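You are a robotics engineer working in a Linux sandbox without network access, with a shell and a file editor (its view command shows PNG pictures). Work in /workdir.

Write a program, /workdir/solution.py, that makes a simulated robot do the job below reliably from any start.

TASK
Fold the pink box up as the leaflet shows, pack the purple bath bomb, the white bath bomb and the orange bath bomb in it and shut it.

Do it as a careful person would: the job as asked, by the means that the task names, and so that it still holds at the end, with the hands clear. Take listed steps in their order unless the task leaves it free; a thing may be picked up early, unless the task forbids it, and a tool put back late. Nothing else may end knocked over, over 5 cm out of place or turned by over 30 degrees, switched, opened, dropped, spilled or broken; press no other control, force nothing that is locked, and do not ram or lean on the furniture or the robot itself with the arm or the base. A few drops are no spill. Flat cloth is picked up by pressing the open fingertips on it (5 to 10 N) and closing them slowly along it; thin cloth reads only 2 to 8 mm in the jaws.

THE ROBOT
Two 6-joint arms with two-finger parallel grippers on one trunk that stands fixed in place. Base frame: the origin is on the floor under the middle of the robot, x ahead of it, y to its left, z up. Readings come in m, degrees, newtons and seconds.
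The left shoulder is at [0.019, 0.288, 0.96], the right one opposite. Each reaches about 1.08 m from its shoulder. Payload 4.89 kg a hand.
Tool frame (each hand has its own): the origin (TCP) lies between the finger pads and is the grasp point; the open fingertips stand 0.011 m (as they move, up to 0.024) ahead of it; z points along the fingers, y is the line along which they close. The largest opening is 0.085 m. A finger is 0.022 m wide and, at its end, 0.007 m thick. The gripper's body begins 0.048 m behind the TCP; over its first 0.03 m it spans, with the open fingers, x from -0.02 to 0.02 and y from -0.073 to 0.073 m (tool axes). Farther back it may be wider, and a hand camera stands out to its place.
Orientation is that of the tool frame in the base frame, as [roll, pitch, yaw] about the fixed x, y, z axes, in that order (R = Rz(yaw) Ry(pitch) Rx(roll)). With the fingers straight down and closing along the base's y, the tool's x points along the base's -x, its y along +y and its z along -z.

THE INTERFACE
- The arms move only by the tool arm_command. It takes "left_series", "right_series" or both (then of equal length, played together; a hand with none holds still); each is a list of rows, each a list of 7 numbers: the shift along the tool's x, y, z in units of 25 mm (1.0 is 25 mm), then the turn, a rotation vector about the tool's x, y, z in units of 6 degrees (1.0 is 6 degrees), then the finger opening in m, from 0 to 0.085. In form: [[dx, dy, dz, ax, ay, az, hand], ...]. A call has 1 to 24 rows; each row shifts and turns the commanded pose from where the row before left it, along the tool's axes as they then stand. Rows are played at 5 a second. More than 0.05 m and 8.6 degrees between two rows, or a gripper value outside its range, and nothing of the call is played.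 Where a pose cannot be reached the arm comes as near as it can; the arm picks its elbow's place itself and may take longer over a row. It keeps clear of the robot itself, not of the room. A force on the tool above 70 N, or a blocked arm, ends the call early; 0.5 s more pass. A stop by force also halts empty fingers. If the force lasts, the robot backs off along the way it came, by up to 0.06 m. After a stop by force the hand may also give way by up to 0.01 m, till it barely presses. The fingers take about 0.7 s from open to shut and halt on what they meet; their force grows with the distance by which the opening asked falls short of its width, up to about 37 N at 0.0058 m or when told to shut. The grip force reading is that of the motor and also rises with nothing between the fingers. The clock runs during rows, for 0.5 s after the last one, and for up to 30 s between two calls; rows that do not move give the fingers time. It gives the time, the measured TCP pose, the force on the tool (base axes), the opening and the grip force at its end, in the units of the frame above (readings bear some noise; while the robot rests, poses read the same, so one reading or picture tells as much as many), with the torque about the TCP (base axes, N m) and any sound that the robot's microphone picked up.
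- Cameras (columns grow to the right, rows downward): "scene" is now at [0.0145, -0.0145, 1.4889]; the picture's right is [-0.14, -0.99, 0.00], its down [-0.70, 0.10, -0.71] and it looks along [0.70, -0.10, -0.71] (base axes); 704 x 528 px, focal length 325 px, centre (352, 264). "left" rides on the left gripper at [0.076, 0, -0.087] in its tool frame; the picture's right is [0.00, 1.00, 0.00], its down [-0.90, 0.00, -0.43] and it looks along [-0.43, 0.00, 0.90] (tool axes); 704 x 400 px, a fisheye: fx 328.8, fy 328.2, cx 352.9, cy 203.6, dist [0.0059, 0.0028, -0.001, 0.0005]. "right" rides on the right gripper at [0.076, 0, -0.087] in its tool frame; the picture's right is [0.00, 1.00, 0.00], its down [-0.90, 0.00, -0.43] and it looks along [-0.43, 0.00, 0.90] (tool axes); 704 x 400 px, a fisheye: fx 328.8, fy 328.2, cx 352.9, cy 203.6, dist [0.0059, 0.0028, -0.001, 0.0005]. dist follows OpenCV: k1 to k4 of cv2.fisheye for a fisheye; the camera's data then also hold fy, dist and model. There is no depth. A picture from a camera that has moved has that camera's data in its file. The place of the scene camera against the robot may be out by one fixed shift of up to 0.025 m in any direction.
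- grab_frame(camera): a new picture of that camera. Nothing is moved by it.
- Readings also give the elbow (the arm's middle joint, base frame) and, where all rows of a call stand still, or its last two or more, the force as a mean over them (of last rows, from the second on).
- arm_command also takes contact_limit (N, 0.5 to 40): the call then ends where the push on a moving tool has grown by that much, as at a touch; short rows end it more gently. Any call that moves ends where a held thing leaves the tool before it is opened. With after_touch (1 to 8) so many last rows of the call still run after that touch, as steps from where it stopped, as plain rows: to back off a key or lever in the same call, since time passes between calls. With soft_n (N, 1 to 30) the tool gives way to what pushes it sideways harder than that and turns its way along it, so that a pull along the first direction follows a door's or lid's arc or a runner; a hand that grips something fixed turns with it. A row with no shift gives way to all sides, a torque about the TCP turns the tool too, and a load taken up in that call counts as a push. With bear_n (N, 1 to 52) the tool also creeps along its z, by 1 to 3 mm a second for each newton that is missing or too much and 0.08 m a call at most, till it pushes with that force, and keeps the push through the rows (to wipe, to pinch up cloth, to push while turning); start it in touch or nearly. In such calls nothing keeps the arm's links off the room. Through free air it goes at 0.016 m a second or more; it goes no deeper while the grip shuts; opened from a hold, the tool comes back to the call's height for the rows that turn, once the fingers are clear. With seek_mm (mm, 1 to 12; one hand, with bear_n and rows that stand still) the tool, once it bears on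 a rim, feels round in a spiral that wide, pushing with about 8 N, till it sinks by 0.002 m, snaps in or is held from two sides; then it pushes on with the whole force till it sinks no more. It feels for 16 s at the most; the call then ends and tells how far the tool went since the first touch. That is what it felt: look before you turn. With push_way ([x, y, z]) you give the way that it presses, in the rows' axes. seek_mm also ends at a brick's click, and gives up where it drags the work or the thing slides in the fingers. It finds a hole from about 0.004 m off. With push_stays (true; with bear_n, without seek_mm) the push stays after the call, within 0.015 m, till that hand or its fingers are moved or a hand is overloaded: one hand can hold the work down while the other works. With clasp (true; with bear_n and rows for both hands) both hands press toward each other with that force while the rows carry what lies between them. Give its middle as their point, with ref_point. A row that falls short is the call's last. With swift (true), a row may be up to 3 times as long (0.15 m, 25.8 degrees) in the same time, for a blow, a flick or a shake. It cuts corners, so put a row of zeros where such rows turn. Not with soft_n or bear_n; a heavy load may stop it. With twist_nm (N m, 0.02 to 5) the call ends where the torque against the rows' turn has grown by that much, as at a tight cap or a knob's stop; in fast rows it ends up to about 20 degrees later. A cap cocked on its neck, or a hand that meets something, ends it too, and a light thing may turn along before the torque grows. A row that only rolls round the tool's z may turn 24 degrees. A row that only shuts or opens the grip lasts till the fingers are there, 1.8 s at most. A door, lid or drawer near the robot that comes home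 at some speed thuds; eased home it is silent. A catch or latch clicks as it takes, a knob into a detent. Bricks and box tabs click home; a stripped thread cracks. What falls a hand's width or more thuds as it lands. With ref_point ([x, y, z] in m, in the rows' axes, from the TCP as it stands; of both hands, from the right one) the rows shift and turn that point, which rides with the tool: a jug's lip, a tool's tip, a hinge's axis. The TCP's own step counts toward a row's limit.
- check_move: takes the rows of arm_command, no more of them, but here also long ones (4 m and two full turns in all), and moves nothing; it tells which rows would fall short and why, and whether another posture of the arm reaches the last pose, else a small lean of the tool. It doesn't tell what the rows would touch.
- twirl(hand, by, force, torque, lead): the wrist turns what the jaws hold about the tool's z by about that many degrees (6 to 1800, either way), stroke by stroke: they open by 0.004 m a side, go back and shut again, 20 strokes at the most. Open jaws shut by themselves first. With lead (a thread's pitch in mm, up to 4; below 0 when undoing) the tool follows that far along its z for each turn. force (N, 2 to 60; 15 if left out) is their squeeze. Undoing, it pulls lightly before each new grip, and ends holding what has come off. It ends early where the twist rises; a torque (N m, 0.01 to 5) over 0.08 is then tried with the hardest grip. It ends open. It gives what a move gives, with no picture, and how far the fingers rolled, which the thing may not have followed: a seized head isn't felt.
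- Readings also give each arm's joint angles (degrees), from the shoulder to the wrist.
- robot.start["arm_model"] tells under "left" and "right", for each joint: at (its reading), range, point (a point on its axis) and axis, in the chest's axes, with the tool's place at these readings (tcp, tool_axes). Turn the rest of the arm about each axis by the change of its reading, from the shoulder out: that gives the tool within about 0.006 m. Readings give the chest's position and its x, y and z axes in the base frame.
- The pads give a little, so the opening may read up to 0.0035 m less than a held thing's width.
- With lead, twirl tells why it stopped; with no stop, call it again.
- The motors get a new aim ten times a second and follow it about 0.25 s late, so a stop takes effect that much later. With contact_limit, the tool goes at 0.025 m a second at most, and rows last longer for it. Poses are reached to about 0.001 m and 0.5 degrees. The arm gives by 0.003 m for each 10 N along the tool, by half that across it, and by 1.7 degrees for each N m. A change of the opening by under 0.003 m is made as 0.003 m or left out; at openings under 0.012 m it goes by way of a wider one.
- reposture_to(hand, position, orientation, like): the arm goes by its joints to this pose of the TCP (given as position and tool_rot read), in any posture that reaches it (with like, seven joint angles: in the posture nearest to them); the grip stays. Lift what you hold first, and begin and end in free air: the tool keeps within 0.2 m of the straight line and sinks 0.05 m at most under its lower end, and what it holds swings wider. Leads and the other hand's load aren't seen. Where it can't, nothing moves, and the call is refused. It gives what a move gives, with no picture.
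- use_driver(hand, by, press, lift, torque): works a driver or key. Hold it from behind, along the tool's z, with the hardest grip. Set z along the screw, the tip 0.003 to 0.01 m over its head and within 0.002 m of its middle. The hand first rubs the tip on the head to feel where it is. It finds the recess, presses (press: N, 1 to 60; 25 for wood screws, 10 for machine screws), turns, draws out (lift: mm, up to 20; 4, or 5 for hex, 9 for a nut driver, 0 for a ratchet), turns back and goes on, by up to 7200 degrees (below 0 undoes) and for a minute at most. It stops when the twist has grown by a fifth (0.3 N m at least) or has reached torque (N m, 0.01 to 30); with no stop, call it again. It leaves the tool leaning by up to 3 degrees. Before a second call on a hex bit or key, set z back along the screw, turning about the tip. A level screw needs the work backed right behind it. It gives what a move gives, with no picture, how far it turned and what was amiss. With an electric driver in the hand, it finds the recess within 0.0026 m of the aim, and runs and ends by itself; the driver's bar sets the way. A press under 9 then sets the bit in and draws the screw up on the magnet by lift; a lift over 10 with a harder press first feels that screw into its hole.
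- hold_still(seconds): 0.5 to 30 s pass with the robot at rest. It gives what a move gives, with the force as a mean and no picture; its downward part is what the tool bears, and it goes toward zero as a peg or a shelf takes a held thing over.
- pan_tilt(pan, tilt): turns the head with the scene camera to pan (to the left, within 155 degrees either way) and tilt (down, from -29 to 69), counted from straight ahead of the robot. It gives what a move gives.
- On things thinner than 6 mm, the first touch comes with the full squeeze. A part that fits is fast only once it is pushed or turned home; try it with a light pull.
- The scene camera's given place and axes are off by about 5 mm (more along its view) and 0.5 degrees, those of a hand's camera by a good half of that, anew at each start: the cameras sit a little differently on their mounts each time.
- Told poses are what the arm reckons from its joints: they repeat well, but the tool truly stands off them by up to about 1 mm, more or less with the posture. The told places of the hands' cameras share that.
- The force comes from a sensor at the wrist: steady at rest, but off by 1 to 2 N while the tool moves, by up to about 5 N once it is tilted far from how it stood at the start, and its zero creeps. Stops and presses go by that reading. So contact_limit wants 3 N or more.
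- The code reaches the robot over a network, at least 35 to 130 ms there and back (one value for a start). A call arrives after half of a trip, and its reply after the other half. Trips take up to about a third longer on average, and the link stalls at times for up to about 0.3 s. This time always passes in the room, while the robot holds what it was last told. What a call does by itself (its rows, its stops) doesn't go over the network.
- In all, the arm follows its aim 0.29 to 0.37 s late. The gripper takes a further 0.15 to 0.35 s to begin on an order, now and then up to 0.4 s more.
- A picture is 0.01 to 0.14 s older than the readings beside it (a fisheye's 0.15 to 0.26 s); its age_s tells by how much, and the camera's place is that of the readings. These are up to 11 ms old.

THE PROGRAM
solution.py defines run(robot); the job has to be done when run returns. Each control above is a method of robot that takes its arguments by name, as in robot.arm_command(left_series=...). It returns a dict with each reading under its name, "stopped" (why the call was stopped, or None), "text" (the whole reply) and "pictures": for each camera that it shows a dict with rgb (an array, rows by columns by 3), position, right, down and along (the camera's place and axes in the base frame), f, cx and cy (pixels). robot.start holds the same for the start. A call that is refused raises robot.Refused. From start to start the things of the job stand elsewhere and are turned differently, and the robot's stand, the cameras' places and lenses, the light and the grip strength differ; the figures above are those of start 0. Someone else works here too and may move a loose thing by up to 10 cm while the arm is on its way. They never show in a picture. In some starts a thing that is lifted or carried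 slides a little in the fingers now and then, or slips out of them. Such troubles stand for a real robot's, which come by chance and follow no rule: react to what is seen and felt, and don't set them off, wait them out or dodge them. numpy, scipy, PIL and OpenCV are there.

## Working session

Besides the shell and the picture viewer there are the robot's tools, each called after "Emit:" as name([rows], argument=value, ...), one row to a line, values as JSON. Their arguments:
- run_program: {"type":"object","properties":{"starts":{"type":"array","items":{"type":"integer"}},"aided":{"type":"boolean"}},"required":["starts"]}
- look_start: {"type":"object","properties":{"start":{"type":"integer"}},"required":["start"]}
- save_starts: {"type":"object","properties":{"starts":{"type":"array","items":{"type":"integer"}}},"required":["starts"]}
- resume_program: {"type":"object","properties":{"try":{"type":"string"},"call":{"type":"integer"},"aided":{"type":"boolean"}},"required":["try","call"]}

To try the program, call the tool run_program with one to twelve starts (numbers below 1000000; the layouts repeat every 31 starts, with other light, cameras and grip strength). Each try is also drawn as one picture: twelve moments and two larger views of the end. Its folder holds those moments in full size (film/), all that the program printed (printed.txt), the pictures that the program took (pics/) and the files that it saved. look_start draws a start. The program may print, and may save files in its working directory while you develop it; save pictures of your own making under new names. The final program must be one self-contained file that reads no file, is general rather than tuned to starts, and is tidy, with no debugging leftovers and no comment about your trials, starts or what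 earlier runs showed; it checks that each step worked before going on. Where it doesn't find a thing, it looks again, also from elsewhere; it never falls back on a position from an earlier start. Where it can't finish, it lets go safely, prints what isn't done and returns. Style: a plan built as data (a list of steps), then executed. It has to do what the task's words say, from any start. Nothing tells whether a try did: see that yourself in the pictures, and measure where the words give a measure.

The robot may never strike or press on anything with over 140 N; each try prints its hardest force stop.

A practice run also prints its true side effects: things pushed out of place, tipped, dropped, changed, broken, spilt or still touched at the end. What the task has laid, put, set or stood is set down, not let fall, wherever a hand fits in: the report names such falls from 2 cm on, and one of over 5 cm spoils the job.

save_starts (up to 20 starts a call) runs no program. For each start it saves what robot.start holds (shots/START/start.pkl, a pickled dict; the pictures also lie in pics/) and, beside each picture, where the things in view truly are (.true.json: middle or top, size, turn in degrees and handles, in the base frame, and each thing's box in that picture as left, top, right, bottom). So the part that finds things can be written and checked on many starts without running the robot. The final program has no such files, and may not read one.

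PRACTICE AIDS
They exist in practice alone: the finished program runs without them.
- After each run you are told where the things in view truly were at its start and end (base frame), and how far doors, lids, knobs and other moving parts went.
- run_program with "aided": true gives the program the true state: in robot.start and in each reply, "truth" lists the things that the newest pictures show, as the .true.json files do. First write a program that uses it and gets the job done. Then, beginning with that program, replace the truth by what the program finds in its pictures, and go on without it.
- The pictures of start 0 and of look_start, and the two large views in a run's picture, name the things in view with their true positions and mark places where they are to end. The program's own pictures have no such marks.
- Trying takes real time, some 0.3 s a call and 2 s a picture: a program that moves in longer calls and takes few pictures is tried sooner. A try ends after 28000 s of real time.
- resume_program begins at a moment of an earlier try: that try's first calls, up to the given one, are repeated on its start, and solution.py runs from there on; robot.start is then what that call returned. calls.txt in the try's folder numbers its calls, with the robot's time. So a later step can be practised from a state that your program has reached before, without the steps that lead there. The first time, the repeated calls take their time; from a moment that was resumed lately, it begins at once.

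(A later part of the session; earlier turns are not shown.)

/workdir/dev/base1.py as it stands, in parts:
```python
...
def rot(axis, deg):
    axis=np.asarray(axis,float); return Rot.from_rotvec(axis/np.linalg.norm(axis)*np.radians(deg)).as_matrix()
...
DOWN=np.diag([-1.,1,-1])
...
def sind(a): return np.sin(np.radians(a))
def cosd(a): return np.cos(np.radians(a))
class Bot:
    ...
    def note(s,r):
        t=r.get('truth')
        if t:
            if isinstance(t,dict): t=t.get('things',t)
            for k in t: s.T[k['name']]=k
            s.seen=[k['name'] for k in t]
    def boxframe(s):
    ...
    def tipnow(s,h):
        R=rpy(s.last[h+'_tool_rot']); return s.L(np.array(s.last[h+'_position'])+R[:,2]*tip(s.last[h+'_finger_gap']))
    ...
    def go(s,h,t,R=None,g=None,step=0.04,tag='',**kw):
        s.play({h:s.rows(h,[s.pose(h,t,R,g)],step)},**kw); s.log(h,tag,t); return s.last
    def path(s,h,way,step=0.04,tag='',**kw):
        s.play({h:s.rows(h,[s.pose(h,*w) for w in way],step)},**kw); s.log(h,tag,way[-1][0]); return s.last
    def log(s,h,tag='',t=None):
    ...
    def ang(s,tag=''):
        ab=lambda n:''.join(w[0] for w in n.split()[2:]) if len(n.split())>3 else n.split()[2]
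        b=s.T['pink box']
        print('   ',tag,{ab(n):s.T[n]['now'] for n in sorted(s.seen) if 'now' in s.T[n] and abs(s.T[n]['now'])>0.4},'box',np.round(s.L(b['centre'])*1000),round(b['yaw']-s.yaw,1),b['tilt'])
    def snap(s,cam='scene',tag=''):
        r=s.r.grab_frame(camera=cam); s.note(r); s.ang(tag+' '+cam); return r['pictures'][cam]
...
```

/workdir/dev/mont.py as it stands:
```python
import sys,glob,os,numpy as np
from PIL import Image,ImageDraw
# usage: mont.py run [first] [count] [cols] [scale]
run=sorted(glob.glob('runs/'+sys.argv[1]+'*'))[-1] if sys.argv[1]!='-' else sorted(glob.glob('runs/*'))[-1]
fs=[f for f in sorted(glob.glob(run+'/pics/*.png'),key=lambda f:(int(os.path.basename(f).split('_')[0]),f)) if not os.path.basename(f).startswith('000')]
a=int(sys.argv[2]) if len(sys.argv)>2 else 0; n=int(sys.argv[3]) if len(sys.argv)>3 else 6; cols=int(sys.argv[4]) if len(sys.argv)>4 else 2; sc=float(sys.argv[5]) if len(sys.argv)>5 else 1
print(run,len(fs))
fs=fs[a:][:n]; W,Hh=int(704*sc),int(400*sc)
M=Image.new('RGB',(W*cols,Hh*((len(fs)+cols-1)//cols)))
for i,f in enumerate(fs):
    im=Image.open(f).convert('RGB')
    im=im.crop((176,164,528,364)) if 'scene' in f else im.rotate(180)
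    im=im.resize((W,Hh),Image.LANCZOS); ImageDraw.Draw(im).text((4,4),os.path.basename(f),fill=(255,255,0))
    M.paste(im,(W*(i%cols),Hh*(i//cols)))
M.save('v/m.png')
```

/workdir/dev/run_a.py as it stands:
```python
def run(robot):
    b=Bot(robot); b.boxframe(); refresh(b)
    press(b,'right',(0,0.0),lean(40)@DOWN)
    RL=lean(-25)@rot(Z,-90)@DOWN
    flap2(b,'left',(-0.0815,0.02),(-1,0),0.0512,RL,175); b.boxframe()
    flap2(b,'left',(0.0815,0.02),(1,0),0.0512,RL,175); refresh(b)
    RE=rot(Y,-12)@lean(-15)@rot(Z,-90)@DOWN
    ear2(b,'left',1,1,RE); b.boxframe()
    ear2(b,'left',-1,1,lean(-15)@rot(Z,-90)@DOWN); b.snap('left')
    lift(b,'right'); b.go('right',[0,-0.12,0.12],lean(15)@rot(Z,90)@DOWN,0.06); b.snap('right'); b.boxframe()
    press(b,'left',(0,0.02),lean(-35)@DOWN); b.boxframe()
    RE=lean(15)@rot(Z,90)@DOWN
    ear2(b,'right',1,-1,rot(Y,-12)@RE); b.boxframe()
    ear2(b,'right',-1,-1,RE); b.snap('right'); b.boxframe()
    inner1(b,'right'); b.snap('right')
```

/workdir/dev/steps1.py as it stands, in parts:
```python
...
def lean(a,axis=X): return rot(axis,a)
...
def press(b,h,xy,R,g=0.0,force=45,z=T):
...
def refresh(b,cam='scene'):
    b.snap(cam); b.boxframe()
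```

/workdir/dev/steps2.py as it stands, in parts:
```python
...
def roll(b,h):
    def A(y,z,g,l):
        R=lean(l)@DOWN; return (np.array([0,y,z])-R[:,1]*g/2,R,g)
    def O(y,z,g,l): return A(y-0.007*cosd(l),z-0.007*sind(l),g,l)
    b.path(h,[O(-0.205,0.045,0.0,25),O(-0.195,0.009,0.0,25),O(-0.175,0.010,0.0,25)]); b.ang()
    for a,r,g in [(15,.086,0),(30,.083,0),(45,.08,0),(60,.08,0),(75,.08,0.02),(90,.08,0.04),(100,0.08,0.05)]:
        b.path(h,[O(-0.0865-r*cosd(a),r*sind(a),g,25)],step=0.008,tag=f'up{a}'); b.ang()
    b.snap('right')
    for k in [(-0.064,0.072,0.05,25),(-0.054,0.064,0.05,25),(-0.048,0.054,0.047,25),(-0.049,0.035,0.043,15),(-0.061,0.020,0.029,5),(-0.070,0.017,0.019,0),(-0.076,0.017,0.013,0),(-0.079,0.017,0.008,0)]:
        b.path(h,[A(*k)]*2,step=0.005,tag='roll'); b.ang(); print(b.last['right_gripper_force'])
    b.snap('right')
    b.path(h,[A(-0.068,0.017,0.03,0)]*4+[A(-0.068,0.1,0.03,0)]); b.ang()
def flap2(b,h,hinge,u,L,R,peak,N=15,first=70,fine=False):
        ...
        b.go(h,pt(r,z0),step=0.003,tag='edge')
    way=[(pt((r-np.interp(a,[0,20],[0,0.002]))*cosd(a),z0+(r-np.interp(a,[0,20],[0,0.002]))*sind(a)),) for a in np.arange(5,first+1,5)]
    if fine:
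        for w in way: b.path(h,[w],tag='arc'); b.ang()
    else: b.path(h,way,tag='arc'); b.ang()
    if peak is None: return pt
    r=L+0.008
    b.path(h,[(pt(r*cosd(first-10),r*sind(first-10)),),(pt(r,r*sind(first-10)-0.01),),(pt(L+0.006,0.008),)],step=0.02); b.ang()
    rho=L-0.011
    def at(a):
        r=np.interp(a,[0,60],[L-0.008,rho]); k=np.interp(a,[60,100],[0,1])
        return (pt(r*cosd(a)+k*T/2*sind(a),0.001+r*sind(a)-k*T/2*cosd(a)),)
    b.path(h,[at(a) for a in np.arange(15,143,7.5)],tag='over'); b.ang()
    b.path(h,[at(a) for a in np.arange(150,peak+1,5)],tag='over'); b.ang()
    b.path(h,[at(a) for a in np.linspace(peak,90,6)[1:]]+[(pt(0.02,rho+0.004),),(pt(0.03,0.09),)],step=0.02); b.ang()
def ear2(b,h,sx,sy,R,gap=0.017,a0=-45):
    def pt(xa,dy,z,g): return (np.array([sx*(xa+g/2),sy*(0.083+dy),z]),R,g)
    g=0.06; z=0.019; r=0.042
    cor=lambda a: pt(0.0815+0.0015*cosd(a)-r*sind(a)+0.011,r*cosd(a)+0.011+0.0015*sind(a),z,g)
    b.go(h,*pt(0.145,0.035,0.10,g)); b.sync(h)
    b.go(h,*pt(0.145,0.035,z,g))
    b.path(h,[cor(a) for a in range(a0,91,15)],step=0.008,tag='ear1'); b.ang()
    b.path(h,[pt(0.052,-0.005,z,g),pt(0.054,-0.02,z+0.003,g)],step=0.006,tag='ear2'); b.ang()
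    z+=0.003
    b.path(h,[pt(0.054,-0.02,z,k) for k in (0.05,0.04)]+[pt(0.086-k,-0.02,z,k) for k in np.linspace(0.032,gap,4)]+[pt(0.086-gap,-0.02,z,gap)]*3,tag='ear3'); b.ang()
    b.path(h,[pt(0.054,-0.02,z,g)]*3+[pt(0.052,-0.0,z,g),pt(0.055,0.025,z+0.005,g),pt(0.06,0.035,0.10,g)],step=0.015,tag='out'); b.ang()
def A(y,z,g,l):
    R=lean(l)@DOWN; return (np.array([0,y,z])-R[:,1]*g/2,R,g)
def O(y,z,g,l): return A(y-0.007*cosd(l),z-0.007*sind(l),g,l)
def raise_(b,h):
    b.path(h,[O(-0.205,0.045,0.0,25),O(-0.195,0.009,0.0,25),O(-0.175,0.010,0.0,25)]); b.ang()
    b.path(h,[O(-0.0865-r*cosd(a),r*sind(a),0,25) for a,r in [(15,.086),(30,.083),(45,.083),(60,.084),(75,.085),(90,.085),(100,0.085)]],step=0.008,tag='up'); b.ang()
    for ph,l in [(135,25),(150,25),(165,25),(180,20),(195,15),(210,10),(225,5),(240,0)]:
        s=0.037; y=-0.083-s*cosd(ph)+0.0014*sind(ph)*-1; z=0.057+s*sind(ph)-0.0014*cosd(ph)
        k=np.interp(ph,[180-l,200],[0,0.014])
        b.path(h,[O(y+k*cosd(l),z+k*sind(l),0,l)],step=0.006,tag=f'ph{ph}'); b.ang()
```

View /workdir/v/m.png

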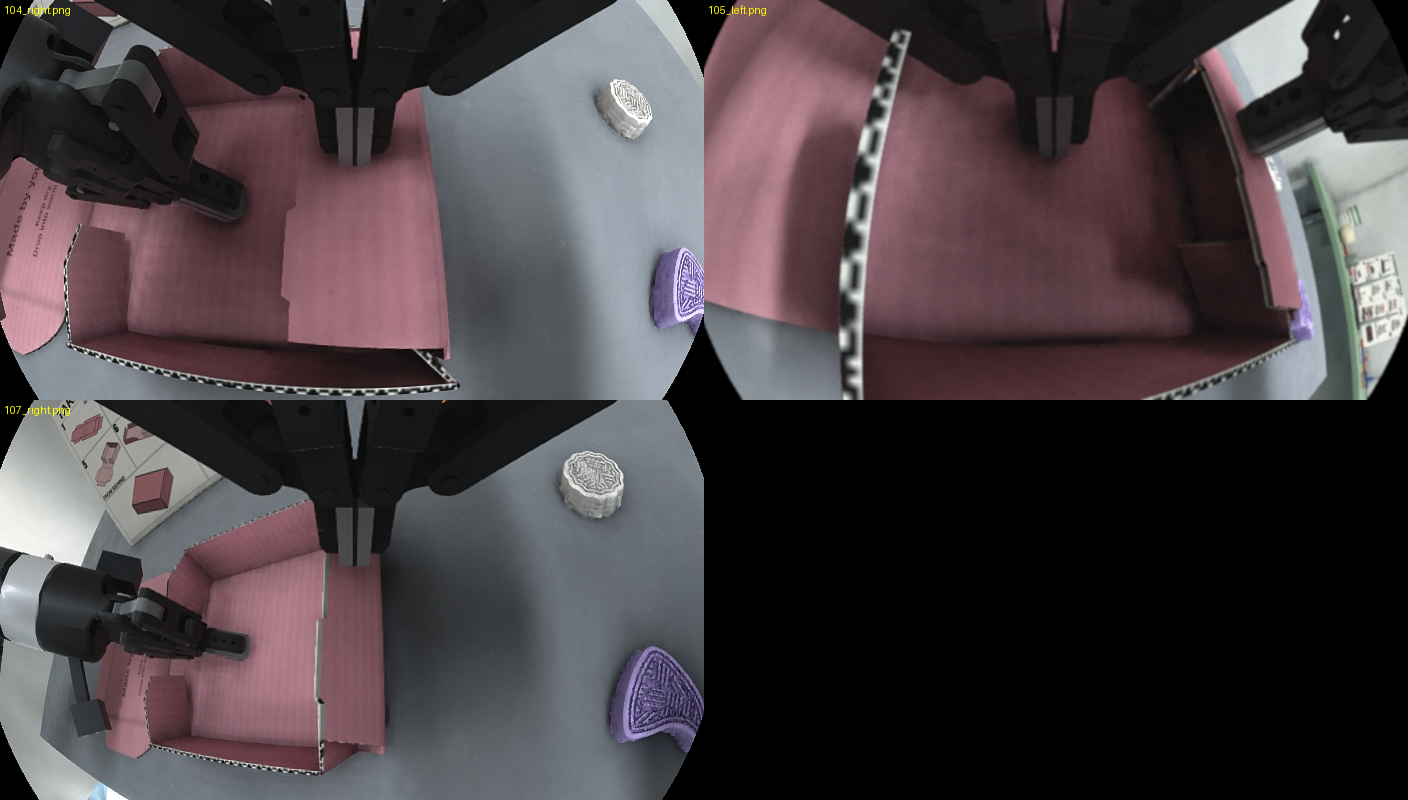

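```bash
cd /workdir; ./mk dev/base1.py dev/steps1.py dev/steps2.py <<'E'
def run(robot):
    b=Bot(robot); b.boxframe(); refresh(b)
    press(b,'right',(0,0.0),lean(40)@DOWN)
    RL=lean(-10)@rot(Z,-90)@DOWN
    h='left'; L=0.0512; first=70
    pt=flap2(b,'left',(-0.0815,0.02),(-1,0),0.0512,RL,None)
    r=L+0.008
    b.path(h,[(pt(r*cosd(first-10),r*sind(first-10)),),(pt(r,r*sind(first-10)-0.01),),(pt(L+0.006,0.008),)],step=0.02); b.ang()
    def at(a):
        r=L-0.009; k=np.interp(a,[60,100],[0,1])
        return (pt(r*cosd(a)+k*T/2*sind(a),0.001+r*sind(a)-k*T/2*cosd(a)),)
    b.path(h,[at(a) for a in np.arange(15,60,7.5)])
    for dw in (0,0,0,5,30,60,0):
        b.path(h,[at(a) for a in np.arange(60,143,7.5)],tag='over'); b.ang()
        for i in range(0,dw,30):
            b.last=robot.hold_still(seconds=min(30,dw)); b.note(b.last); b.log(h,f'held{dw}'); b.ang()
        b.path(h,[at(a) for a in np.arange(135,44,-15)],tag='back'); b.ang()
    b.last=robot.hold_still(seconds=30); b.note(b.last); b.log(h,'rest'); b.ang()
E
```

```text
(no output)
```

Emit:
run_program(starts=[1], aided=true)

```text
start 1: the program ran to its end; ended at 190 s after 31 calls; force stops 0; side effects: kueh box is still touched; picture: runs/023_start1/film.png
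truly, at the start (base frame, m): pink box middle [0.752, -0.011, 0.741], turned 1.0 degrees; purple bath bomb middle [0.678, -0.289, 0.75], turned 148.0 degrees; pink box inside top [0.752, -0.009, 0.743], turned 1.0 degrees; white bath bomb middle [0.838, -0.285, 0.751], turned -41.0 degrees; orange bath bomb middle [0.955, -0.172, 0.75], turned 141.0 degrees; pink box left back ear middle [0.643, 0.099, 0.741], turned to 0.0 degrees (shut 90.0, open 0.0); pink box left side middle [0.645, -0.013, 0.741], turned to -0.0 degrees (shut 90.0, open 0.0); pink box left lid wing middle [0.652, 0.21, 0.741], turned to 0.0 degrees (shut 90.0, open 0.0); pink box back wall middle [0.75, 0.101, 0.741], turned to -0.0 degrees (shut 90.0, open 0.0); pink box lid middle [0.749, 0.208, 0.741], turned to 0.0 degrees (shut 90.0, open 0.0); pink box left front ear middle [0.647, -0.125, 0.741], turned to -0.0 degrees (shut 90.0, open 0.0); pink box inner wall middle [0.755, -0.181, 0.741], turned to -0.0 degrees (shut 90.0, open 0.0); pink box lid flap middle [0.747, 0.311, 0.741], turned to 0.0 degrees (shut 90.0, open 0.0); pink box wall top middle [0.754, -0.152, 0.741], turned to -0.0 degrees (shut 90.0, open 0.0); pink box front wall middle [0.754, -0.123, 0.741], turned to -0.0 degrees (shut 90.0, open 0.0); pink box right back ear middle [0.857, 0.102, 0.741], turned to 0.0 degrees (shut 90.0, open 0.0)
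truly, at the end (base frame, m): pink box middle [0.754, -0.012, 0.741], turned 1.0 degrees; purple bath bomb middle [0.678, -0.289, 0.75], turned 148.0 degrees; pink box inside top [0.754, -0.01, 0.743], turned 1.0 degrees; white bath bomb middle [0.838, -0.285, 0.751], turned -41.0 degrees; pink box left side middle [0.669, -0.012, 0.767], turned to 81.2 degrees (shut 90.0, open 0.0); pink box front wall middle [0.755, -0.124, 0.742], turned to 0.1 degrees (shut 90.0, open 0.0); pink box left back ear middle [0.667, 0.099, 0.767], turned to -1.0 degrees (shut 90.0, open 0.0); pink box right side middle [0.861, -0.01, 0.742], turned to 0.1 degrees (shut 90.0, open 0.0); pink box wall top middle [0.755, -0.153, 0.742], turned to -0.0 degrees (shut 90.0, open 0.0); pink box left front ear middle [0.669, -0.125, 0.767], turned to -1.0 degrees (shut 90.0, open 0.0); pink box back wall middle [0.753, 0.101, 0.741], turned to 0.2 degrees (shut 90.0, open 0.0); pink box right front ear middle [0.862, -0.123, 0.742], turned to -0.0 degrees (shut 90.0, open 0.0); pink box inner wall middle [0.756, -0.181, 0.742], turned to -0.0 degrees (shut 90.0, open 0.0); pink box right back ear middle [0.86, 0.101, 0.742], turned to 0.2 degrees (shut 90.0, open 0.0); pink box left lid wing middle [0.655, 0.21, 0.742], turned to -0.0 degrees (shut 90.0, open 0.0); pink box lid middle [0.752, 0.208, 0.742], turned to -0.2 degrees (shut 90.0, open 0.0)
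truly, parts that move: pink box left back ear turns from 90 (shut) to 0 (open) degrees: 0 at the start, -4.1 to 0.1 on the way, -1 at the end; pink box left side turns from 90 (shut) to 0 (open) degrees: -0 at the start, -0 to 136.5 on the way, 81.2 at the end; pink box left lid wing turns from 90 (shut) to 0 (open) degrees: 0 at the start, 0 to 0 on the way, -0 at the end; pink box back wall turns from 90 (shut) to 0 (open) degrees: -0 at the start, -0 to 0.2 on the way, 0.2 at the end; pink box lid turns from 90 (shut) to 0 (open) degrees: 0 at the start, -0.2 to 0 on the way, -0.2 at the end; pink box left front ear turns from 90 (shut) to 0 (open) degrees: -0 at the start, -4.1 to -0 on the way, -1 at the end; pink box inner wall turns from 90 (shut) to 0 (open) degrees: -0 at the start, -0 to -0 on the way, -0 at the end; pink box lid flap turns from 90 (shut) to 0 (open) degrees: 0 at the start, 0 to 0 on the way, 0 at the end
```

```bash
cd /workdir; ./lg 170 | grep -v '^[0-9]*s [lr] tip[^{]*$' | sed 's/tip\[[^]]*\]//; s/box.*//' | grep -v 'arc[0-9]\|ear[12]\|press'
```

```text
 scene {} 
15s edge l  err[-3.5 0.3 0.8] F[-10.1 -0.5 6.2] g0.0 
16s edge l  err[-5.1 0.3 0.8] F[-16.3 1.1 7.2] g0.0 dR0.9
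20s arc l  err[-2.2 0.3 6.8] F[-11.9 3.2 17.7] g0.0  {ls:65.4} 
22s l  err[0.1 0.9 -0.4] F[0.1 0.4 0.6] g0.0  {ls:30.0} 
27s over l  err[-0.3 -0.3 1.3] F[-3.8 -0.9 4.6] g0.0  {lbe:-1.5 lfe:-1.5 ls:135.4} 
29s back l  err[0.5 0.4 0.1] F[0.4 0.4 0.7] g0.0  {lbe:-1.3 lfe:-1.3 ls:68.9} 
33s over l  err[-0.1 0.3 1.5] F[-3.8 0.8 4.5] g0.0  {lbe:-2.3 lfe:-2.3 ls:135.9} 
35s back l  err[0.1 0.6 -0.4] F[0.4 0.4 0.9] g0.0  {lbe:-1.2 lfe:-1.2 ls:72.7} 
38s over l  err[0. 0.6 1.3] F[-3.7 0.9 5.2] g0.0  {lbe:-2.5 lfe:-2.5 ls:136.0} 
40s back l  err[0.4 0.9 -0.4] F[0.5 -0. 1.] g0.0  {lbe:-1.1 lfe:-1.1 ls:75.1} 
44s over l  err[-0.4 0.4 1.4] F[-3.6 0.5 4.3] g0.0  {lbe:-2.2 lfe:-2.2 ls:135.8} 
49s held5 l  F[-3.2 0.2 3.7] g0.0  {lbe:-3.2 lfe:-3.2 ls:136.1} 
51s back l  err[0.3 0.8 -0.1] F[0.8 -0.2 0.8] g0.0  {lbe:-1.1 lfe:-1.1 ls:80.2} 
54s over l  err[0.1 0.7 1.] F[-3.9 1.4 4.5] g0.0  {lbe:-2.8 lfe:-2.8 ls:136.2} 
85s held30 l  F[-3. 0.3 3.8] g0.0  {lbe:-3.9 lfe:-3.9 ls:136.4} 
87s back l  err[0.7 0.6 -0.3] F[-0.4 0.2 0.8] g0.0  {lbe:-1.1 lfe:-1.0 ls:81.2} 
90s over l  err[-0.2 0.7 0.9] F[-3.8 1.2 4.6] g0.0  {lbe:-2.7 lfe:-2.8 ls:136.2} 
121s held60 l  F[-3.3 0.9 4.] g0.0  {lbe:-4.0 lfe:-4.1 ls:136.5} 
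152s held60 l  F[-2.8 0.4 3.8] g0.0  {lbe:-4.1 lfe:-4.1 ls:136.5} 
154s back l  err[0.2 1. -0.4] F[1. -0.7 0.3] g0.0  {lbe:-1.1 lfe:-1.1 ls:81.3} 
157s over l  err[-0.2 0.9 0.7] F[-4.8 -0.4 4.3] g0.0  {lbe:-3.2 lfe:-3.2 ls:136.4} 
159s back l  err[0.4 1.1 -0.6] F[-0. -0.5 0.1] g0.0  {lbe:-1.1 lfe:-1.1 ls:81.3} 
190s rest l  F[-0. -0.3 0.5] g0.0  {lbe:-1.0 lfe:-1.0 ls:81.2} 
```

```bash
cd /workdir; python3 - <<'E'
s=open('dev/steps2.py').read()
s=s.replace("""    b.path(h,[at(a) for a in np.arange(150,peak+1,5)],tag='over'); b.ang()
""","""    goal=at(peak)[0]; q=goal.copy()
    b.path(h,[at(a) for a in np.arange(147,peak+1,6)]+[(q,)],tag='over'); b.ang()
    for i in range(3):
        e=b.tipnow(h)-goal
        if e[2]<0.001: break
        q=q-np.clip(e,-0.006,0.006); b.go(h,q,tag='over'); b.ang()
    b.last=b.r.hold_still(seconds=10); b.note(b.last); b.log(h,'held'); b.ang()
""").replace("rho=L-0.011","rho=L-0.009")
s=s.replace("""    b.path(h,[pt(0.052,-0.005,z,g),pt(0.054,-0.02,z+0.003,g)],step=0.006,tag='ear2'); b.ang()
    z+=0.003
    b.path(h,[pt(0.054,-0.02,z,k) for k in (0.05,0.04)]+[pt(0.086-k,-0.02,z,k) for k in np.linspace(0.032,gap,4)]+[pt(0.086-gap,-0.02,z,gap)]*3,tag='ear3'); b.ang()
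    b.path(h,[pt(0.054,-0.02,z,g)]*3+[pt(0.052,-0.0,z,g),pt(0.055,0.025,z+0.005,g),pt(0.06,0.035,0.10,g)],step=0.015,tag='out'); b.ang()
""","""    b.path(h,[pt(0.052,0.003,z,0.045)]*3+[pt(0.052,0.003,z,0.034)]*3+[pt(0.052,-0.02,z+0.003,0.034)],step=0.006,tag='ear2'); b.ang()
    z+=0.003
    b.path(h,[pt(0.084-k,-0.02,z,k) for k in np.linspace(0.030,gap,4)]+[pt(0.084-gap,-0.02,z,gap)]*20,tag='ear3'); b.ang()
    b.path(h,[pt(0.084-k,-0.02,z,k) for k in np.linspace(gap,0.034,4)]+[pt(0.050,-0.0,z,0.034),pt(0.050,0.025,z+0.005,0.034),pt(0.055,0.035,0.10,0.034)],step=0.015,tag='out'); b.ang()
""").replace("gap=0.017,a0=-45","gap=0.02,a0=-45")
open('dev/steps2.py','w').write(s)
E
sed -i 's/RL,175/RL,150/; s/lean(-25)@rot/lean(-18)@rot/' dev/run_a.py;  ./mk dev/base1.py dev/steps1.py dev/steps2.py < dev/run_a.py
```

```text
(no output)
```

Emit:
run_program(starts=[1], aided=true)

```text
start 1: the program ran to its end; ended at 191 s after 75 calls; force stops 0; side effects: kueh box is still touched; picture: runs/024_start1/film.png
truly, at the start (base frame, m): pink box middle [0.752, -0.011, 0.741], turned 1.0 degrees; purple bath bomb middle [0.678, -0.289, 0.75], turned 148.0 degrees; pink box inside top [0.752, -0.009, 0.743], turned 1.0 degrees; white bath bomb middle [0.838, -0.285, 0.751], turned -41.0 degrees; orange bath bomb middle [0.955, -0.172, 0.75], turned 141.0 degrees; pink box left back ear middle [0.643, 0.099, 0.741], turned to 0.0 degrees (shut 90.0, open 0.0); pink box left side middle [0.645, -0.013, 0.741], turned to -0.0 degrees (shut 90.0, open 0.0); pink box left lid wing middle [0.652, 0.21, 0.741], turned to 0.0 degrees (shut 90.0, open 0.0); pink box back wall middle [0.75, 0.101, 0.741], turned to -0.0 degrees (shut 90.0, open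 0.0); pink box lid middle [0.749, 0.208, 0.741], turned to 0.0 degrees (shut 90.0, open 0.0); pink box left front ear middle [0.647, -0.125, 0.741], turned to -0.0 degrees (shut 90.0, open 0.0); pink box inner wall middle [0.755, -0.181, 0.741], turned to -0.0 degrees (shut 90.0, open 0.0); pink box lid flap middle [0.747, 0.311, 0.741], turned to 0.0 degrees (shut 90.0, open 0.0); pink box wall top middle [0.754, -0.152, 0.741], turned to -0.0 degrees (shut 90.0, open 0.0); pink box front wall middle [0.754, -0.123, 0.741], turned to -0.0 degrees (shut 90.0, open 0.0); pink box right back ear middle [0.857, 0.102, 0.741], turned to 0.0 degrees (shut 90.0, open 0.0)
truly, at the end (base frame, m): pink box middle [0.751, -0.01, 0.741], turned 1.0 degrees; purple bath bomb middle [0.678, -0.289, 0.75], turned 148.0 degrees; pink box inside top [0.751, -0.008, 0.743], turned 1.0 degrees; white bath bomb middle [0.838, -0.285, 0.751], turned -41.0 degrees; orange bath bomb middle [0.955, -0.172, 0.75], turned 141.0 degrees; pink box right back ear middle [0.804, 0.075, 0.768], turned to 88.3 degrees (shut 90.0, open 0.0); pink box left back ear middle [0.695, 0.073, 0.769], turned to 88.2 degrees (shut 90.0, open 0.0); pink box inner wall middle [0.754, -0.177, 0.752], turned to 23.4 degrees (shut 90.0, open 0.0); pink box back wall middle [0.749, 0.102, 0.742], turned to 0.4 degrees (shut 90.0, open 0.0); pink box left side middle [0.668, -0.012, 0.767], turned to 86.6 degrees (shut 90.0, open 0.0); pink box right side middle [0.834, -0.008, 0.767], turned to 87.0 degrees (shut 90.0, open 0.0); pink box wall top middle [0.754, -0.151, 0.742], turned to 0.6 degrees (shut 90.0, open 0.0); pink box front wall middle [0.753, -0.122, 0.741], turned to -0.0 degrees (shut 90.0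, open 0.0); pink box left front ear middle [0.699, -0.095, 0.769], turned to 88.0 degrees (shut 90.0, open 0.0); pink box right front ear middle [0.806, -0.094, 0.769], turned to 86.8 degrees (shut 90.0, open 0.0); pink box lid middle [0.747, 0.209, 0.742], turned to -0.4 degrees (shut 90.0, open 0.0)
truly, parts that move: pink box left back ear turns from 90 (shut) to 0 (open) degrees: 0 at the start, -23.6 to 152.5 on the way, 88.2 at the end; pink box left side turns from 90 (shut) to 0 (open) degrees: -0 at the start, -0 to 144.7 on the way, 86.6 at the end; pink box left lid wing turns from 90 (shut) to 0 (open) degrees: 0 at the start, 0 to 0 on the way, -0 at the end; pink box back wall turns from 90 (shut) to 0 (open) degrees: -0 at the start, -0 to 0.4 on the way, 0.4 at the end; pink box lid turns from 90 (shut) to 0 (open) degrees: 0 at the start, -0.4 to 0 on the way, -0.4 at the end; pink box left front ear turns from 90 (shut) to 0 (open) degrees: -0 at the start, -23.6 to 151.9 on the way, 88 at the end; pink box inner wall turns from 90 (shut) to 0 (open) degrees: -0 at the start, -0 to 53.8 on the way, 23.4 at the end; pink box lid flap turns from 90 (shut) to 0 (open) degrees: 0 at the start, 0 to 0 on the way, 0 at the end
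```

```bash
cd /workdir; ./lg 170 | grep -v '^[0-9]*s [lr] tip[^{]*$' | sed 's/tip\[[^]]*\]//; s/box.*//' | grep -v 'arc\|ear[1]\|press\|edge'; tail -1 $(ls -d runs/* | tail -1)/calls.txt
```

```text
 scene {} 
22s l  err[0.5 0.4 -0.5] F[-0. -0.5 0.6] g0.0  {ls:28.5} 
26s over l  err[-0.4 0.2 1.5] F[-3.4 -2.1 4.5] g0.0  {lbe:-1.6 lfe:-1.6 ls:135.4} 
28s over l  err[-0.8 0.1 3.1] F[-5.4 -1.9 7.7] g0.0  {lbe:-10.6 lfe:-10.6 ls:140.2} 
29s over l  err[-0.2 0.1 4.3] F[-5.2 -0.1 10.6] g0.0  {lbe:-16.9 lfe:-17.0 ls:142.8} 
30s over l  err[0.8 0.2 5.2] F[-2.2 -1. 12.1] g0.0  {lbe:-20.3 lfe:-20.3 ls:143.8} 
40s held l  F[-2.1 -1.1 10.4] g0.0  {lbe:-23.6 lfe:-23.6 ls:144.7} 
43s l  err[0.1 0.8 -0.6] F[0.9 -1.1 0.7] g0.0  {lbe:-10.1 lfe:-10.1 ls:86.1} 
55s l  err[-0.2 -0.6 0.1] F[1. -0.5 0.2] g0.0  {lbe:-10.1 lfe:-10.1 ls:86.1 rs:27.9} 
60s over l  err[0.8 -0.1 2.8] F[3.1 -0.9 3.3] g0.0  {lbe:-10.1 lfe:-10.1 ls:86.1 rs:134.4} 
61s over l  err[1.5 0.1 4.7] F[4. -2.3 8.1] g0.0  {lbe:-10.1 lfe:-10.1 ls:86.1 rbe:-7.3 rfe:-7.3 rs:138.6} 
62s over l  err[1.3 0.1 7.] F[1.4 -1.4 11.5] g0.0  {lbe:-10.1 lfe:-10.1 ls:86.1 rbe:-14.6 rfe:-14.6 rs:142.0} 
63s over l  err[1.4 0. 7.6] F[1.1 -1.1 12.6] g0.0  {lbe:-10.1 lfe:-10.1 ls:86.1 rbe:-18.8 rfe:-18.8 rs:143.4} 
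73s held l  F[1. -0.8 11.5] g0.0  {lbe:-10.1 lfe:-10.1 ls:86.1 rbe:-25.6 rfe:-25.7 rs:145.4} 
76s l  err[-0.6 -0.3 0.1] F[-0.1 -1.1 -0.2] g0.0  {lbe:-10.1 lfe:-10.1 ls:86.0 rbe:-11.2 rfe:-11.2 rs:86.5} 
87s ear2 l  err[0.4 1.1 0.2] F[1.5 1.7 -0.2] g34.4  {lbe:-10.1 lfe:-10.1 ls:86.0 rbe:137.3 rfe:-11.2 rs:92.9} 
93s ear3 l  err[0.4 0. 0.9] F[0.8 0.1 2.1] g21.6  {lbe:-10.1 lfe:-10.1 ls:86.0 rbe:152.6 rfe:-11.2 rs:94.2} 
96s out l  err[0.2 0.7 -0.1] F[-0.1 -0.6 -0.5] g33.6  {lbe:-10.1 lfe:-10.1 ls:86.0 rbe:88.4 rfe:-11.2 rs:86.7} 
108s ear2 l  err[0.4 0.5 -0.4] F[0.5 1. 0.8] g34.8  {lbe:135.2 lfe:-10.1 ls:85.7 rbe:88.4 rfe:-11.2 rs:86.7} 
114s ear3 l  err[0.4 0.5 0.1] F[0.6 -0.3 -0.1] g18.8  {lbe:152.5 lfe:-10.1 ls:88.9 rbe:88.4 rfe:-11.2 rs:86.7} 
117s out l  err[-0.1 0.6 -0.7] F[-0. -0.2 -0.6] g33.6  {lbe:88.3 lfe:-10.1 ls:86.3 rbe:88.4 rfe:-11.2 rs:86.7} 
122s r  err[0.3 -0.5 -0.3] F[0.6 -0.1 0.3] g60.4  right {lbe:88.3 lfe:-10.1 ls:86.3 rbe:88.3 rfe:-11.2} 
143s ear2 r  err[1.8 -0.9 -0.7] F[-0.2 -0.4 0.7] g34.4  {lbe:88.3 lfe:-10.1 ls:86.3 rbe:88.3 rfe:138.2 rs:91.6} 
149s ear3 r  err[2.4 -1.2 -0.4] F[4.2 -0.3 0.7] g21.6  {lbe:88.3 lfe:-10.1 ls:86.3 rbe:88.3 rfe:154.2 rs:92.0} 
153s out r  err[1.4 -1.1 -0.9] F[-0.1 -0.1 0.4] g34.0  {lbe:88.3 lfe:-10.1 ls:86.3 rbe:88.3 rfe:86.9 rs:87.0} 
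164s ear2 r  err[-1.3 -0.3 -0.4] F[0.3 -1.5 0.1] g34.4  {lbe:88.2 lfe:136.4 ls:84.7 rbe:88.3 rfe:86.9 rs:87.0} 
170s ear3 r  err[-1. -0.7 -0.] F[0.5 -0.2 0.6] g20.0  {lbe:88.2 lfe:151.9 ls:87.2 rbe:88.3 rfe:86.9 rs:87.0} 
174s out r  err[-1.2 -0.8 -0.3] F[-0. -0.6 0.1] g34.0  {lbe:88.2 lfe:88.0 ls:86.6 rbe:88.3 rfe:86.9 rs:87.0} 
191s r  err[-0.7 -0.6 -0.6] F[-0.2 -0.1 0.2] g0.0  {iw:23.4 lbe:88.2 lfe:88.0 ls:86.6 rbe:88.3 rfe:86.8 rs:87.0 wt:0.6} 
75 190.9 s grab_frame
```

```bash
cd /workdir; sed -i 's/O(-0.195,0.009,0.0,25),O(-0.175,0.010,0.0,25)\]); b.ang()/O(-0.195,0.0075,0.0,25),O(-0.177,0.008,0.0,25)],step=0.012); b.ang()/' dev/steps2.py
./mk dev/base1.py dev/steps1.py dev/steps2.py <<'E'
def run(robot):
    b=Bot(robot); b.boxframe()
    raise_(b,'right'); b.snap('right'); b.snap('left')
    b.last=robot.hold_still(seconds=10); b.note(b.last); b.log('right','held'); b.ang()
    b.path('right',[O(-0.04,0.06,0,15),O(-0.06,0.10,0,25),O(-0.12,0.11,0,25)],step=0.015); b.ang(); b.snap('right')
E
```

```text
(no output)
```

Emit:
resume_program(try="024_start1", call=75, aided=true)

```text
start 1: the program ran to its end; ended at 223 s after 15 calls; force stops 0; side effects: kueh box is still touched; picture: runs/025_start1/film.png
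truly, at the start (base frame, m): pink box middle [0.752, -0.011, 0.741], turned 1.0 degrees; purple bath bomb middle [0.678, -0.289, 0.75], turned 148.0 degrees; pink box inside top [0.752, -0.009, 0.743], turned 1.0 degrees; white bath bomb middle [0.838, -0.285, 0.751], turned -41.0 degrees; orange bath bomb middle [0.955, -0.172, 0.75], turned 141.0 degrees; pink box left back ear middle [0.643, 0.099, 0.741], turned to 0.0 degrees (shut 90.0, open 0.0); pink box left side middle [0.645, -0.013, 0.741], turned to -0.0 degrees (shut 90.0, open 0.0); pink box left lid wing middle [0.652, 0.21, 0.741], turned to 0.0 degrees (shut 90.0, open 0.0); pink box back wall middle [0.75, 0.101, 0.741], turned to -0.0 degrees (shut 90.0, open 0.0); pink box lid middle [0.749, 0.208, 0.741], turned to 0.0 degrees (shut 90.0, open 0.0); pink box left front ear middle [0.647, -0.125, 0.741], turned to -0.0 degrees (shut 90.0, open 0.0); pink box inner wall middle [0.755, -0.181, 0.741], turned to -0.0 degrees (shut 90.0, open 0.0); pink box lid flap middle [0.747, 0.311, 0.741], turned to 0.0 degrees (shut 90.0, open 0.0); pink box wall top middle [0.754, -0.152, 0.741], turned to -0.0 degrees (shut 90.0, open 0.0); pink box front wall middle [0.754, -0.123, 0.741], turned to -0.0 degrees (shut 90.0, open 0.0); pink box right back ear middle [0.857, 0.102, 0.741], turned to 0.0 degrees (shut 90.0, open 0.0)
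truly, at the end (base frame, m): pink box middle [0.751, -0.01, 0.741], turned 1.0 degrees; purple bath bomb middle [0.678, -0.289, 0.75], turned 148.0 degrees; pink box inside top [0.751, -0.009, 0.743], turned 1.0 degrees; white bath bomb middle [0.838, -0.285, 0.751], turned -41.0 degrees; orange bath bomb middle [0.955, -0.172, 0.75], turned 141.0 degrees; pink box inner wall middle [0.753, -0.113, 0.805], turned to 68.5 degrees (shut 90.0, open 0.0); pink box right back ear middle [0.804, 0.075, 0.768], turned to 88.3 degrees (shut 90.0, open 0.0); pink box left back ear middle [0.695, 0.073, 0.769], turned to 88.2 degrees (shut 90.0, open 0.0); pink box back wall middle [0.749, 0.102, 0.742], turned to 0.4 degrees (shut 90.0, open 0.0); pink box wall top middle [0.753, -0.13, 0.785], turned to 17.3 degrees (shut 90.0, open 0.0); pink box left side middle [0.668, -0.012, 0.767], turned to 86.6 degrees (shut 90.0, open 0.0); pink box right side middle [0.834, -0.009, 0.767], turned to 86.9 degrees (shut 90.0, open 0.0); pink box front wall middle [0.753, -0.113, 0.761], turned to 51.1 degrees (shut 90.0, open 0.0); pink box right front ear middle [0.806, -0.094, 0.769], turned to 86.9 degrees (shut 90.0, open 0.0); pink box left front ear middle [0.699, -0.096, 0.769], turned to 88.0 degrees (shut 90.0, open 0.0); pink box lid middle [0.747, 0.209, 0.742], turned to -0.5 degrees (shut 90.0, open 0.0)
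truly, parts that move: pink box left back ear turns from 90 (shut) to 0 (open) degrees: 0 at the start, -23.6 to 152.5 on the way, 88.2 at the end; pink box left side turns from 90 (shut) to 0 (open) degrees: -0 at the start, -0 to 144.7 on the way, 86.6 at the end; pink box left lid wing turns from 90 (shut) to 0 (open) degrees: 0 at the start, 0 to 0 on the way, -0 at the end; pink box back wall turns from 90 (shut) to 0 (open) degrees: -0 at the start, -0 to 0.4 on the way, 0.4 at the end; pink box lid turns from 90 (shut) to 0 (open) degrees: 0 at the start, -0.5 to 0 on the way, -0.5 at the end; pink box left front ear turns from 90 (shut) to 0 (open) degrees: -0 at the start, -23.6 to 151.9 on the way, 88 at the end; pink box inner wall turns from 90 (shut) to 0 (open) degrees: -0 at the start, -0 to 115.5 on the way, 68.5 at the end; pink box lid flap turns from 90 (shut) to 0 (open) degrees: 0 at the start, 0 to 0 on the way, 0 at the end
```

```bash
cd /workdir; ./lg 200 | sed 's/box.*//'; tail -1 $(ls -d runs/* | tail -1)/calls.txt; python3 dev/mont.py - -3 3 2 1
```

```text
194s r tip[-0.3 -183.8 4.7] err[-0.3 -0.5 -0.4] F[-0.5 -2. 0.5] g0.0  {fw:2.6 iw:31.3 lbe:88.2 lfe:88.0 ls:86.6 rbe:88.3 rfe:86.8 rs:87.0 wt:3.7} 
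198s up r tip[0.3 -78.2 81.1] err[0.3 -0.1 0.3] F[0.6 -2. 1.6] g0.0  {fw:83.5 iw:38.0 lbe:88.2 lfe:88.9 ls:86.6 rbe:88.3 rfe:88.9 rs:86.8 wt:7.5} 
200s ph135 r tip[0.4 -64.3 81.4] err[0.4 -0.2 0.2] F[-0.2 -2.6 1.2] g0.0  {fw:90.5 iw:39.1 lbe:88.2 lfe:90.1 ls:86.6 rbe:88.3 rfe:90.1 rs:86.8 wt:8.5} 
201s ph150 r tip[0.3 -59.1 75.1] err[0.3 -1.1 1.3] F[0. -3.7 2.6] g0.0  {fw:90.5 iw:48.4 lbe:88.2 lfe:90.1 ls:86.6 rbe:88.3 rfe:90.1 rs:86.8 wt:12.6} 
202s ph165 r tip[0.5 -52.2 67.9] err[0.5 -1.1 1.6] F[0.5 -3.9 3.7] g0.0  {fw:90.5 iw:53.7 lbe:88.2 lfe:90.1 ls:86.6 rbe:88.3 rfe:90.1 rs:86.8 wt:23.6} 
204s ph180 r tip[0.7 -45.5 60.8] err[0.7 0.5 2.4] F[0.7 -2.9 4.1] g0.0  {fw:90.5 iw:57.6 lbe:88.2 lfe:90.6 ls:86.6 rbe:88.3 rfe:90.3 rs:86.8 wt:32.8} 
205s ph195 r tip[0.2 -41.9 51.8] err[0.2 0.2 1.7] F[1.4 -1.6 4.1] g0.0  {fw:90.5 iw:67.8 lbe:88.2 lfe:90.8 ls:86.6 rbe:88.3 rfe:90.5 rs:86.8 wt:35.9} 
206s ph210 r tip[0.3 -42. 42.] err[0.3 1.3 1.1] F[-0.1 -0.3 3.6] g0.0  {fw:90.5 iw:81.3 lbe:88.2 lfe:90.8 ls:86.6 rbe:88.3 rfe:90.5 rs:86.8 wt:36.3} 
207s ph225 r tip[0.5 -47.7 34.2] err[0.5 1.1 1.7] F[0.1 0.5 4.3] g0.0  {fw:89.2 iw:96.2 lbe:88.2 lfe:89.5 ls:86.6 rbe:88.3 rfe:89.5 rs:86.8 wt:36.3} 
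208s ph240 r tip[0.4 -54.1 26.8] err[0.4 2.1 1.1] F[0.5 2.8 2.6] g0.0  {fw:88.9 iw:115.2 lbe:88.2 lfe:89.5 ls:86.9 rbe:88.3 rfe:89.5 rs:86.9 wt:33.1} 
219s held r tip[0.3 -54.4 26.7] F[-0.3 2. 2.8] g0.0  {fw:88.9 iw:115.5 lbe:88.2 lfe:89.5 ls:87.0 lid:-0.5 rbe:88.3 rfe:89.5 rs:87.0 wt:33.1} 
222s r tip[0.2 -126. 107.] err[0.2 0.4 -0.] F[-0.1 0. 0.2] g0.0  {fw:51.1 iw:68.5 lbe:88.2 lfe:88.0 ls:86.6 lid:-0.5 rbe:88.3 rfe:86.9 rs:86.9 wt:17.3} 
90 222.4 s grab_frame
runs/025_start1 4
```

View /workdir/v/m.png

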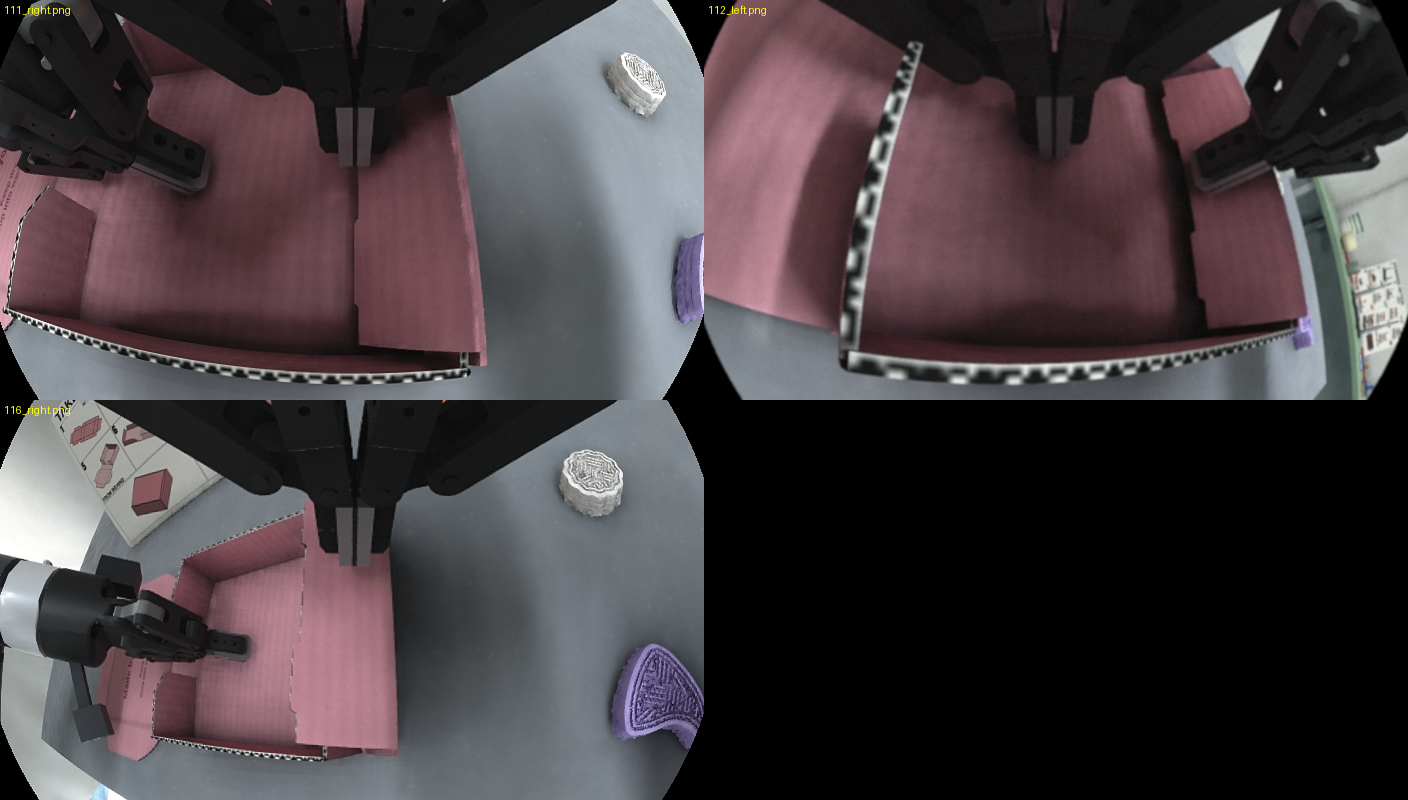

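```bash
cd /workdir; sed -n '76,90p' runs/025_start1/calls.txt | tr '\n' ';'
./mk dev/base1.py dev/steps1.py dev/steps2.py <<'E'
def run(robot):
    b=Bot(robot); b.boxframe(); h='right'
    for y,z in [(-0.062,0.022),(-0.068,0.019),(-0.072,0.017),(-0.075,0.016),(-0.078,0.015),(-0.081,0.014),(-0.084,0.013)]:
        b.path(h,[O(y+0.014,z,0,0)],step=0.003,tag=f'{y}'); b.ang()
    b.snap('left')
    b.path('right',[O(-0.05,0.016,0,0)],step=0.005); b.ang(); b.snap('left')
E
```

```text
76 193.7 s arm_command;77 198.5 s arm_command;78 199.9 s arm_command;79 201.2 s arm_command;80 202.4 s arm_command;81 203.6 s arm_command;82 204.8 s arm_command;83 206.0 s arm_command;84 207.2 s arm_command;85 208.4 s arm_command;86 208.6 s grab_frame;87 208.7 s grab_frame;88 219.3 s hold_still;89 222.3 s arm_command;90 222.4 s grab_frame;
```

Emit:
resume_program(try="025_start1", call=85, aided=true)

```text
start 1: the program ran to its end; ended at 219 s after 10 calls; force stops 0; side effects: kueh box is still touched; kueh box inner is still touched; picture: runs/026_start1/film.png
truly, at the start (base frame, m): pink box middle [0.752, -0.011, 0.741], turned 1.0 degrees; purple bath bomb middle [0.678, -0.289, 0.75], turned 148.0 degrees; pink box inside top [0.752, -0.009, 0.743], turned 1.0 degrees; white bath bomb middle [0.838, -0.285, 0.751], turned -41.0 degrees; orange bath bomb middle [0.955, -0.172, 0.75], turned 141.0 degrees; pink box left back ear middle [0.643, 0.099, 0.741], turned to 0.0 degrees (shut 90.0, open 0.0); pink box left side middle [0.645, -0.013, 0.741], turned to -0.0 degrees (shut 90.0, open 0.0); pink box left lid wing middle [0.652, 0.21, 0.741], turned to 0.0 degrees (shut 90.0, open 0.0); pink box back wall middle [0.75, 0.101, 0.741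], turned to -0.0 degrees (shut 90.0, open 0.0); pink box lid middle [0.749, 0.208, 0.741], turned to 0.0 degrees (shut 90.0, open 0.0); pink box left front ear middle [0.647, -0.125, 0.741], turned to -0.0 degrees (shut 90.0, open 0.0); pink box inner wall middle [0.755, -0.181, 0.741], turned to -0.0 degrees (shut 90.0, open 0.0); pink box lid flap middle [0.747, 0.311, 0.741], turned to 0.0 degrees (shut 90.0, open 0.0); pink box wall top middle [0.754, -0.152, 0.741], turned to -0.0 degrees (shut 90.0, open 0.0); pink box front wall middle [0.754, -0.123, 0.741], turned to -0.0 degrees (shut 90.0, open 0.0); pink box right back ear middle [0.857, 0.102, 0.741], turned to 0.0 degrees (shut 90.0, open 0.0)
truly, at the end (base frame, m): pink box middle [0.751, -0.014, 0.741], turned 1.0 degrees; purple bath bomb middle [0.678, -0.289, 0.75], turned 148.0 degrees; pink box inside top [0.751, -0.013, 0.743], turned 1.0 degrees; white bath bomb middle [0.838, -0.285, 0.751], turned -41.0 degrees; orange bath bomb middle [0.955, -0.172, 0.75], turned 141.0 degrees; pink box inner wall middle [0.752, -0.087, 0.774], turned to 115.4 degrees (shut 90.0, open 0.0); pink box front wall middle [0.752, -0.101, 0.767], turned to 89.3 degrees (shut 90.0, open 0.0); pink box wall top middle [0.752, -0.099, 0.795], turned to 42.5 degrees (shut 90.0, open 0.0); pink box left front ear middle [0.699, -0.099, 0.768], turned to 89.5 degrees (shut 90.0, open 0.0); pink box left back ear middle [0.695, 0.069, 0.768], turned to 88.2 degrees (shut 90.0, open 0.0); pink box right back ear middle [0.803, 0.071, 0.768], turned to 88.3 degrees (shut 90.0, open 0.0); pink box back wall middle [0.749, 0.098, 0.742], turned to 0.4 degrees (shut 90.0, open 0.0); pink box left side middle [0.668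, -0.016, 0.767], turned to 87.7 degrees (shut 90.0, open 0.0); pink box right side middle [0.833, -0.013, 0.767], turned to 87.7 degrees (shut 90.0, open 0.0); pink box lid middle [0.747, 0.205, 0.742], turned to -0.5 degrees (shut 90.0, open 0.0); pink box left lid wing middle [0.65, 0.207, 0.742], turned to -0.0 degrees (shut 90.0, open 0.0)
truly, parts that move: pink box left back ear turns from 90 (shut) to 0 (open) degrees: 0 at the start, 0 to 88.2 on the way, 88.2 at the end; pink box left side turns from 90 (shut) to 0 (open) degrees: -0 at the start, -0 to 87.7 on the way, 87.7 at the end; pink box left lid wing turns from 90 (shut) to 0 (open) degrees: 0 at the start, 0 to 0 on the way, -0 at the end; pink box back wall turns from 90 (shut) to 0 (open) degrees: -0 at the start, -0 to 0.4 on the way, 0.4 at the end; pink box lid turns from 90 (shut) to 0 (open) degrees: 0 at the start, -0.5 to 0 on the way, -0.5 at the end; pink box left front ear turns from 90 (shut) to 0 (open) degrees: -0 at the start, -0 to 90.8 on the way, 89.5 at the end; pink box inner wall turns from 90 (shut) to 0 (open) degrees: -0 at the start, -0 to 124.8 on the way, 115.4 at the end; pink box lid flap turns from 90 (shut) to 0 (open) degrees: 0 at the start, 0 to 0 on the way, 0 at the end
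```

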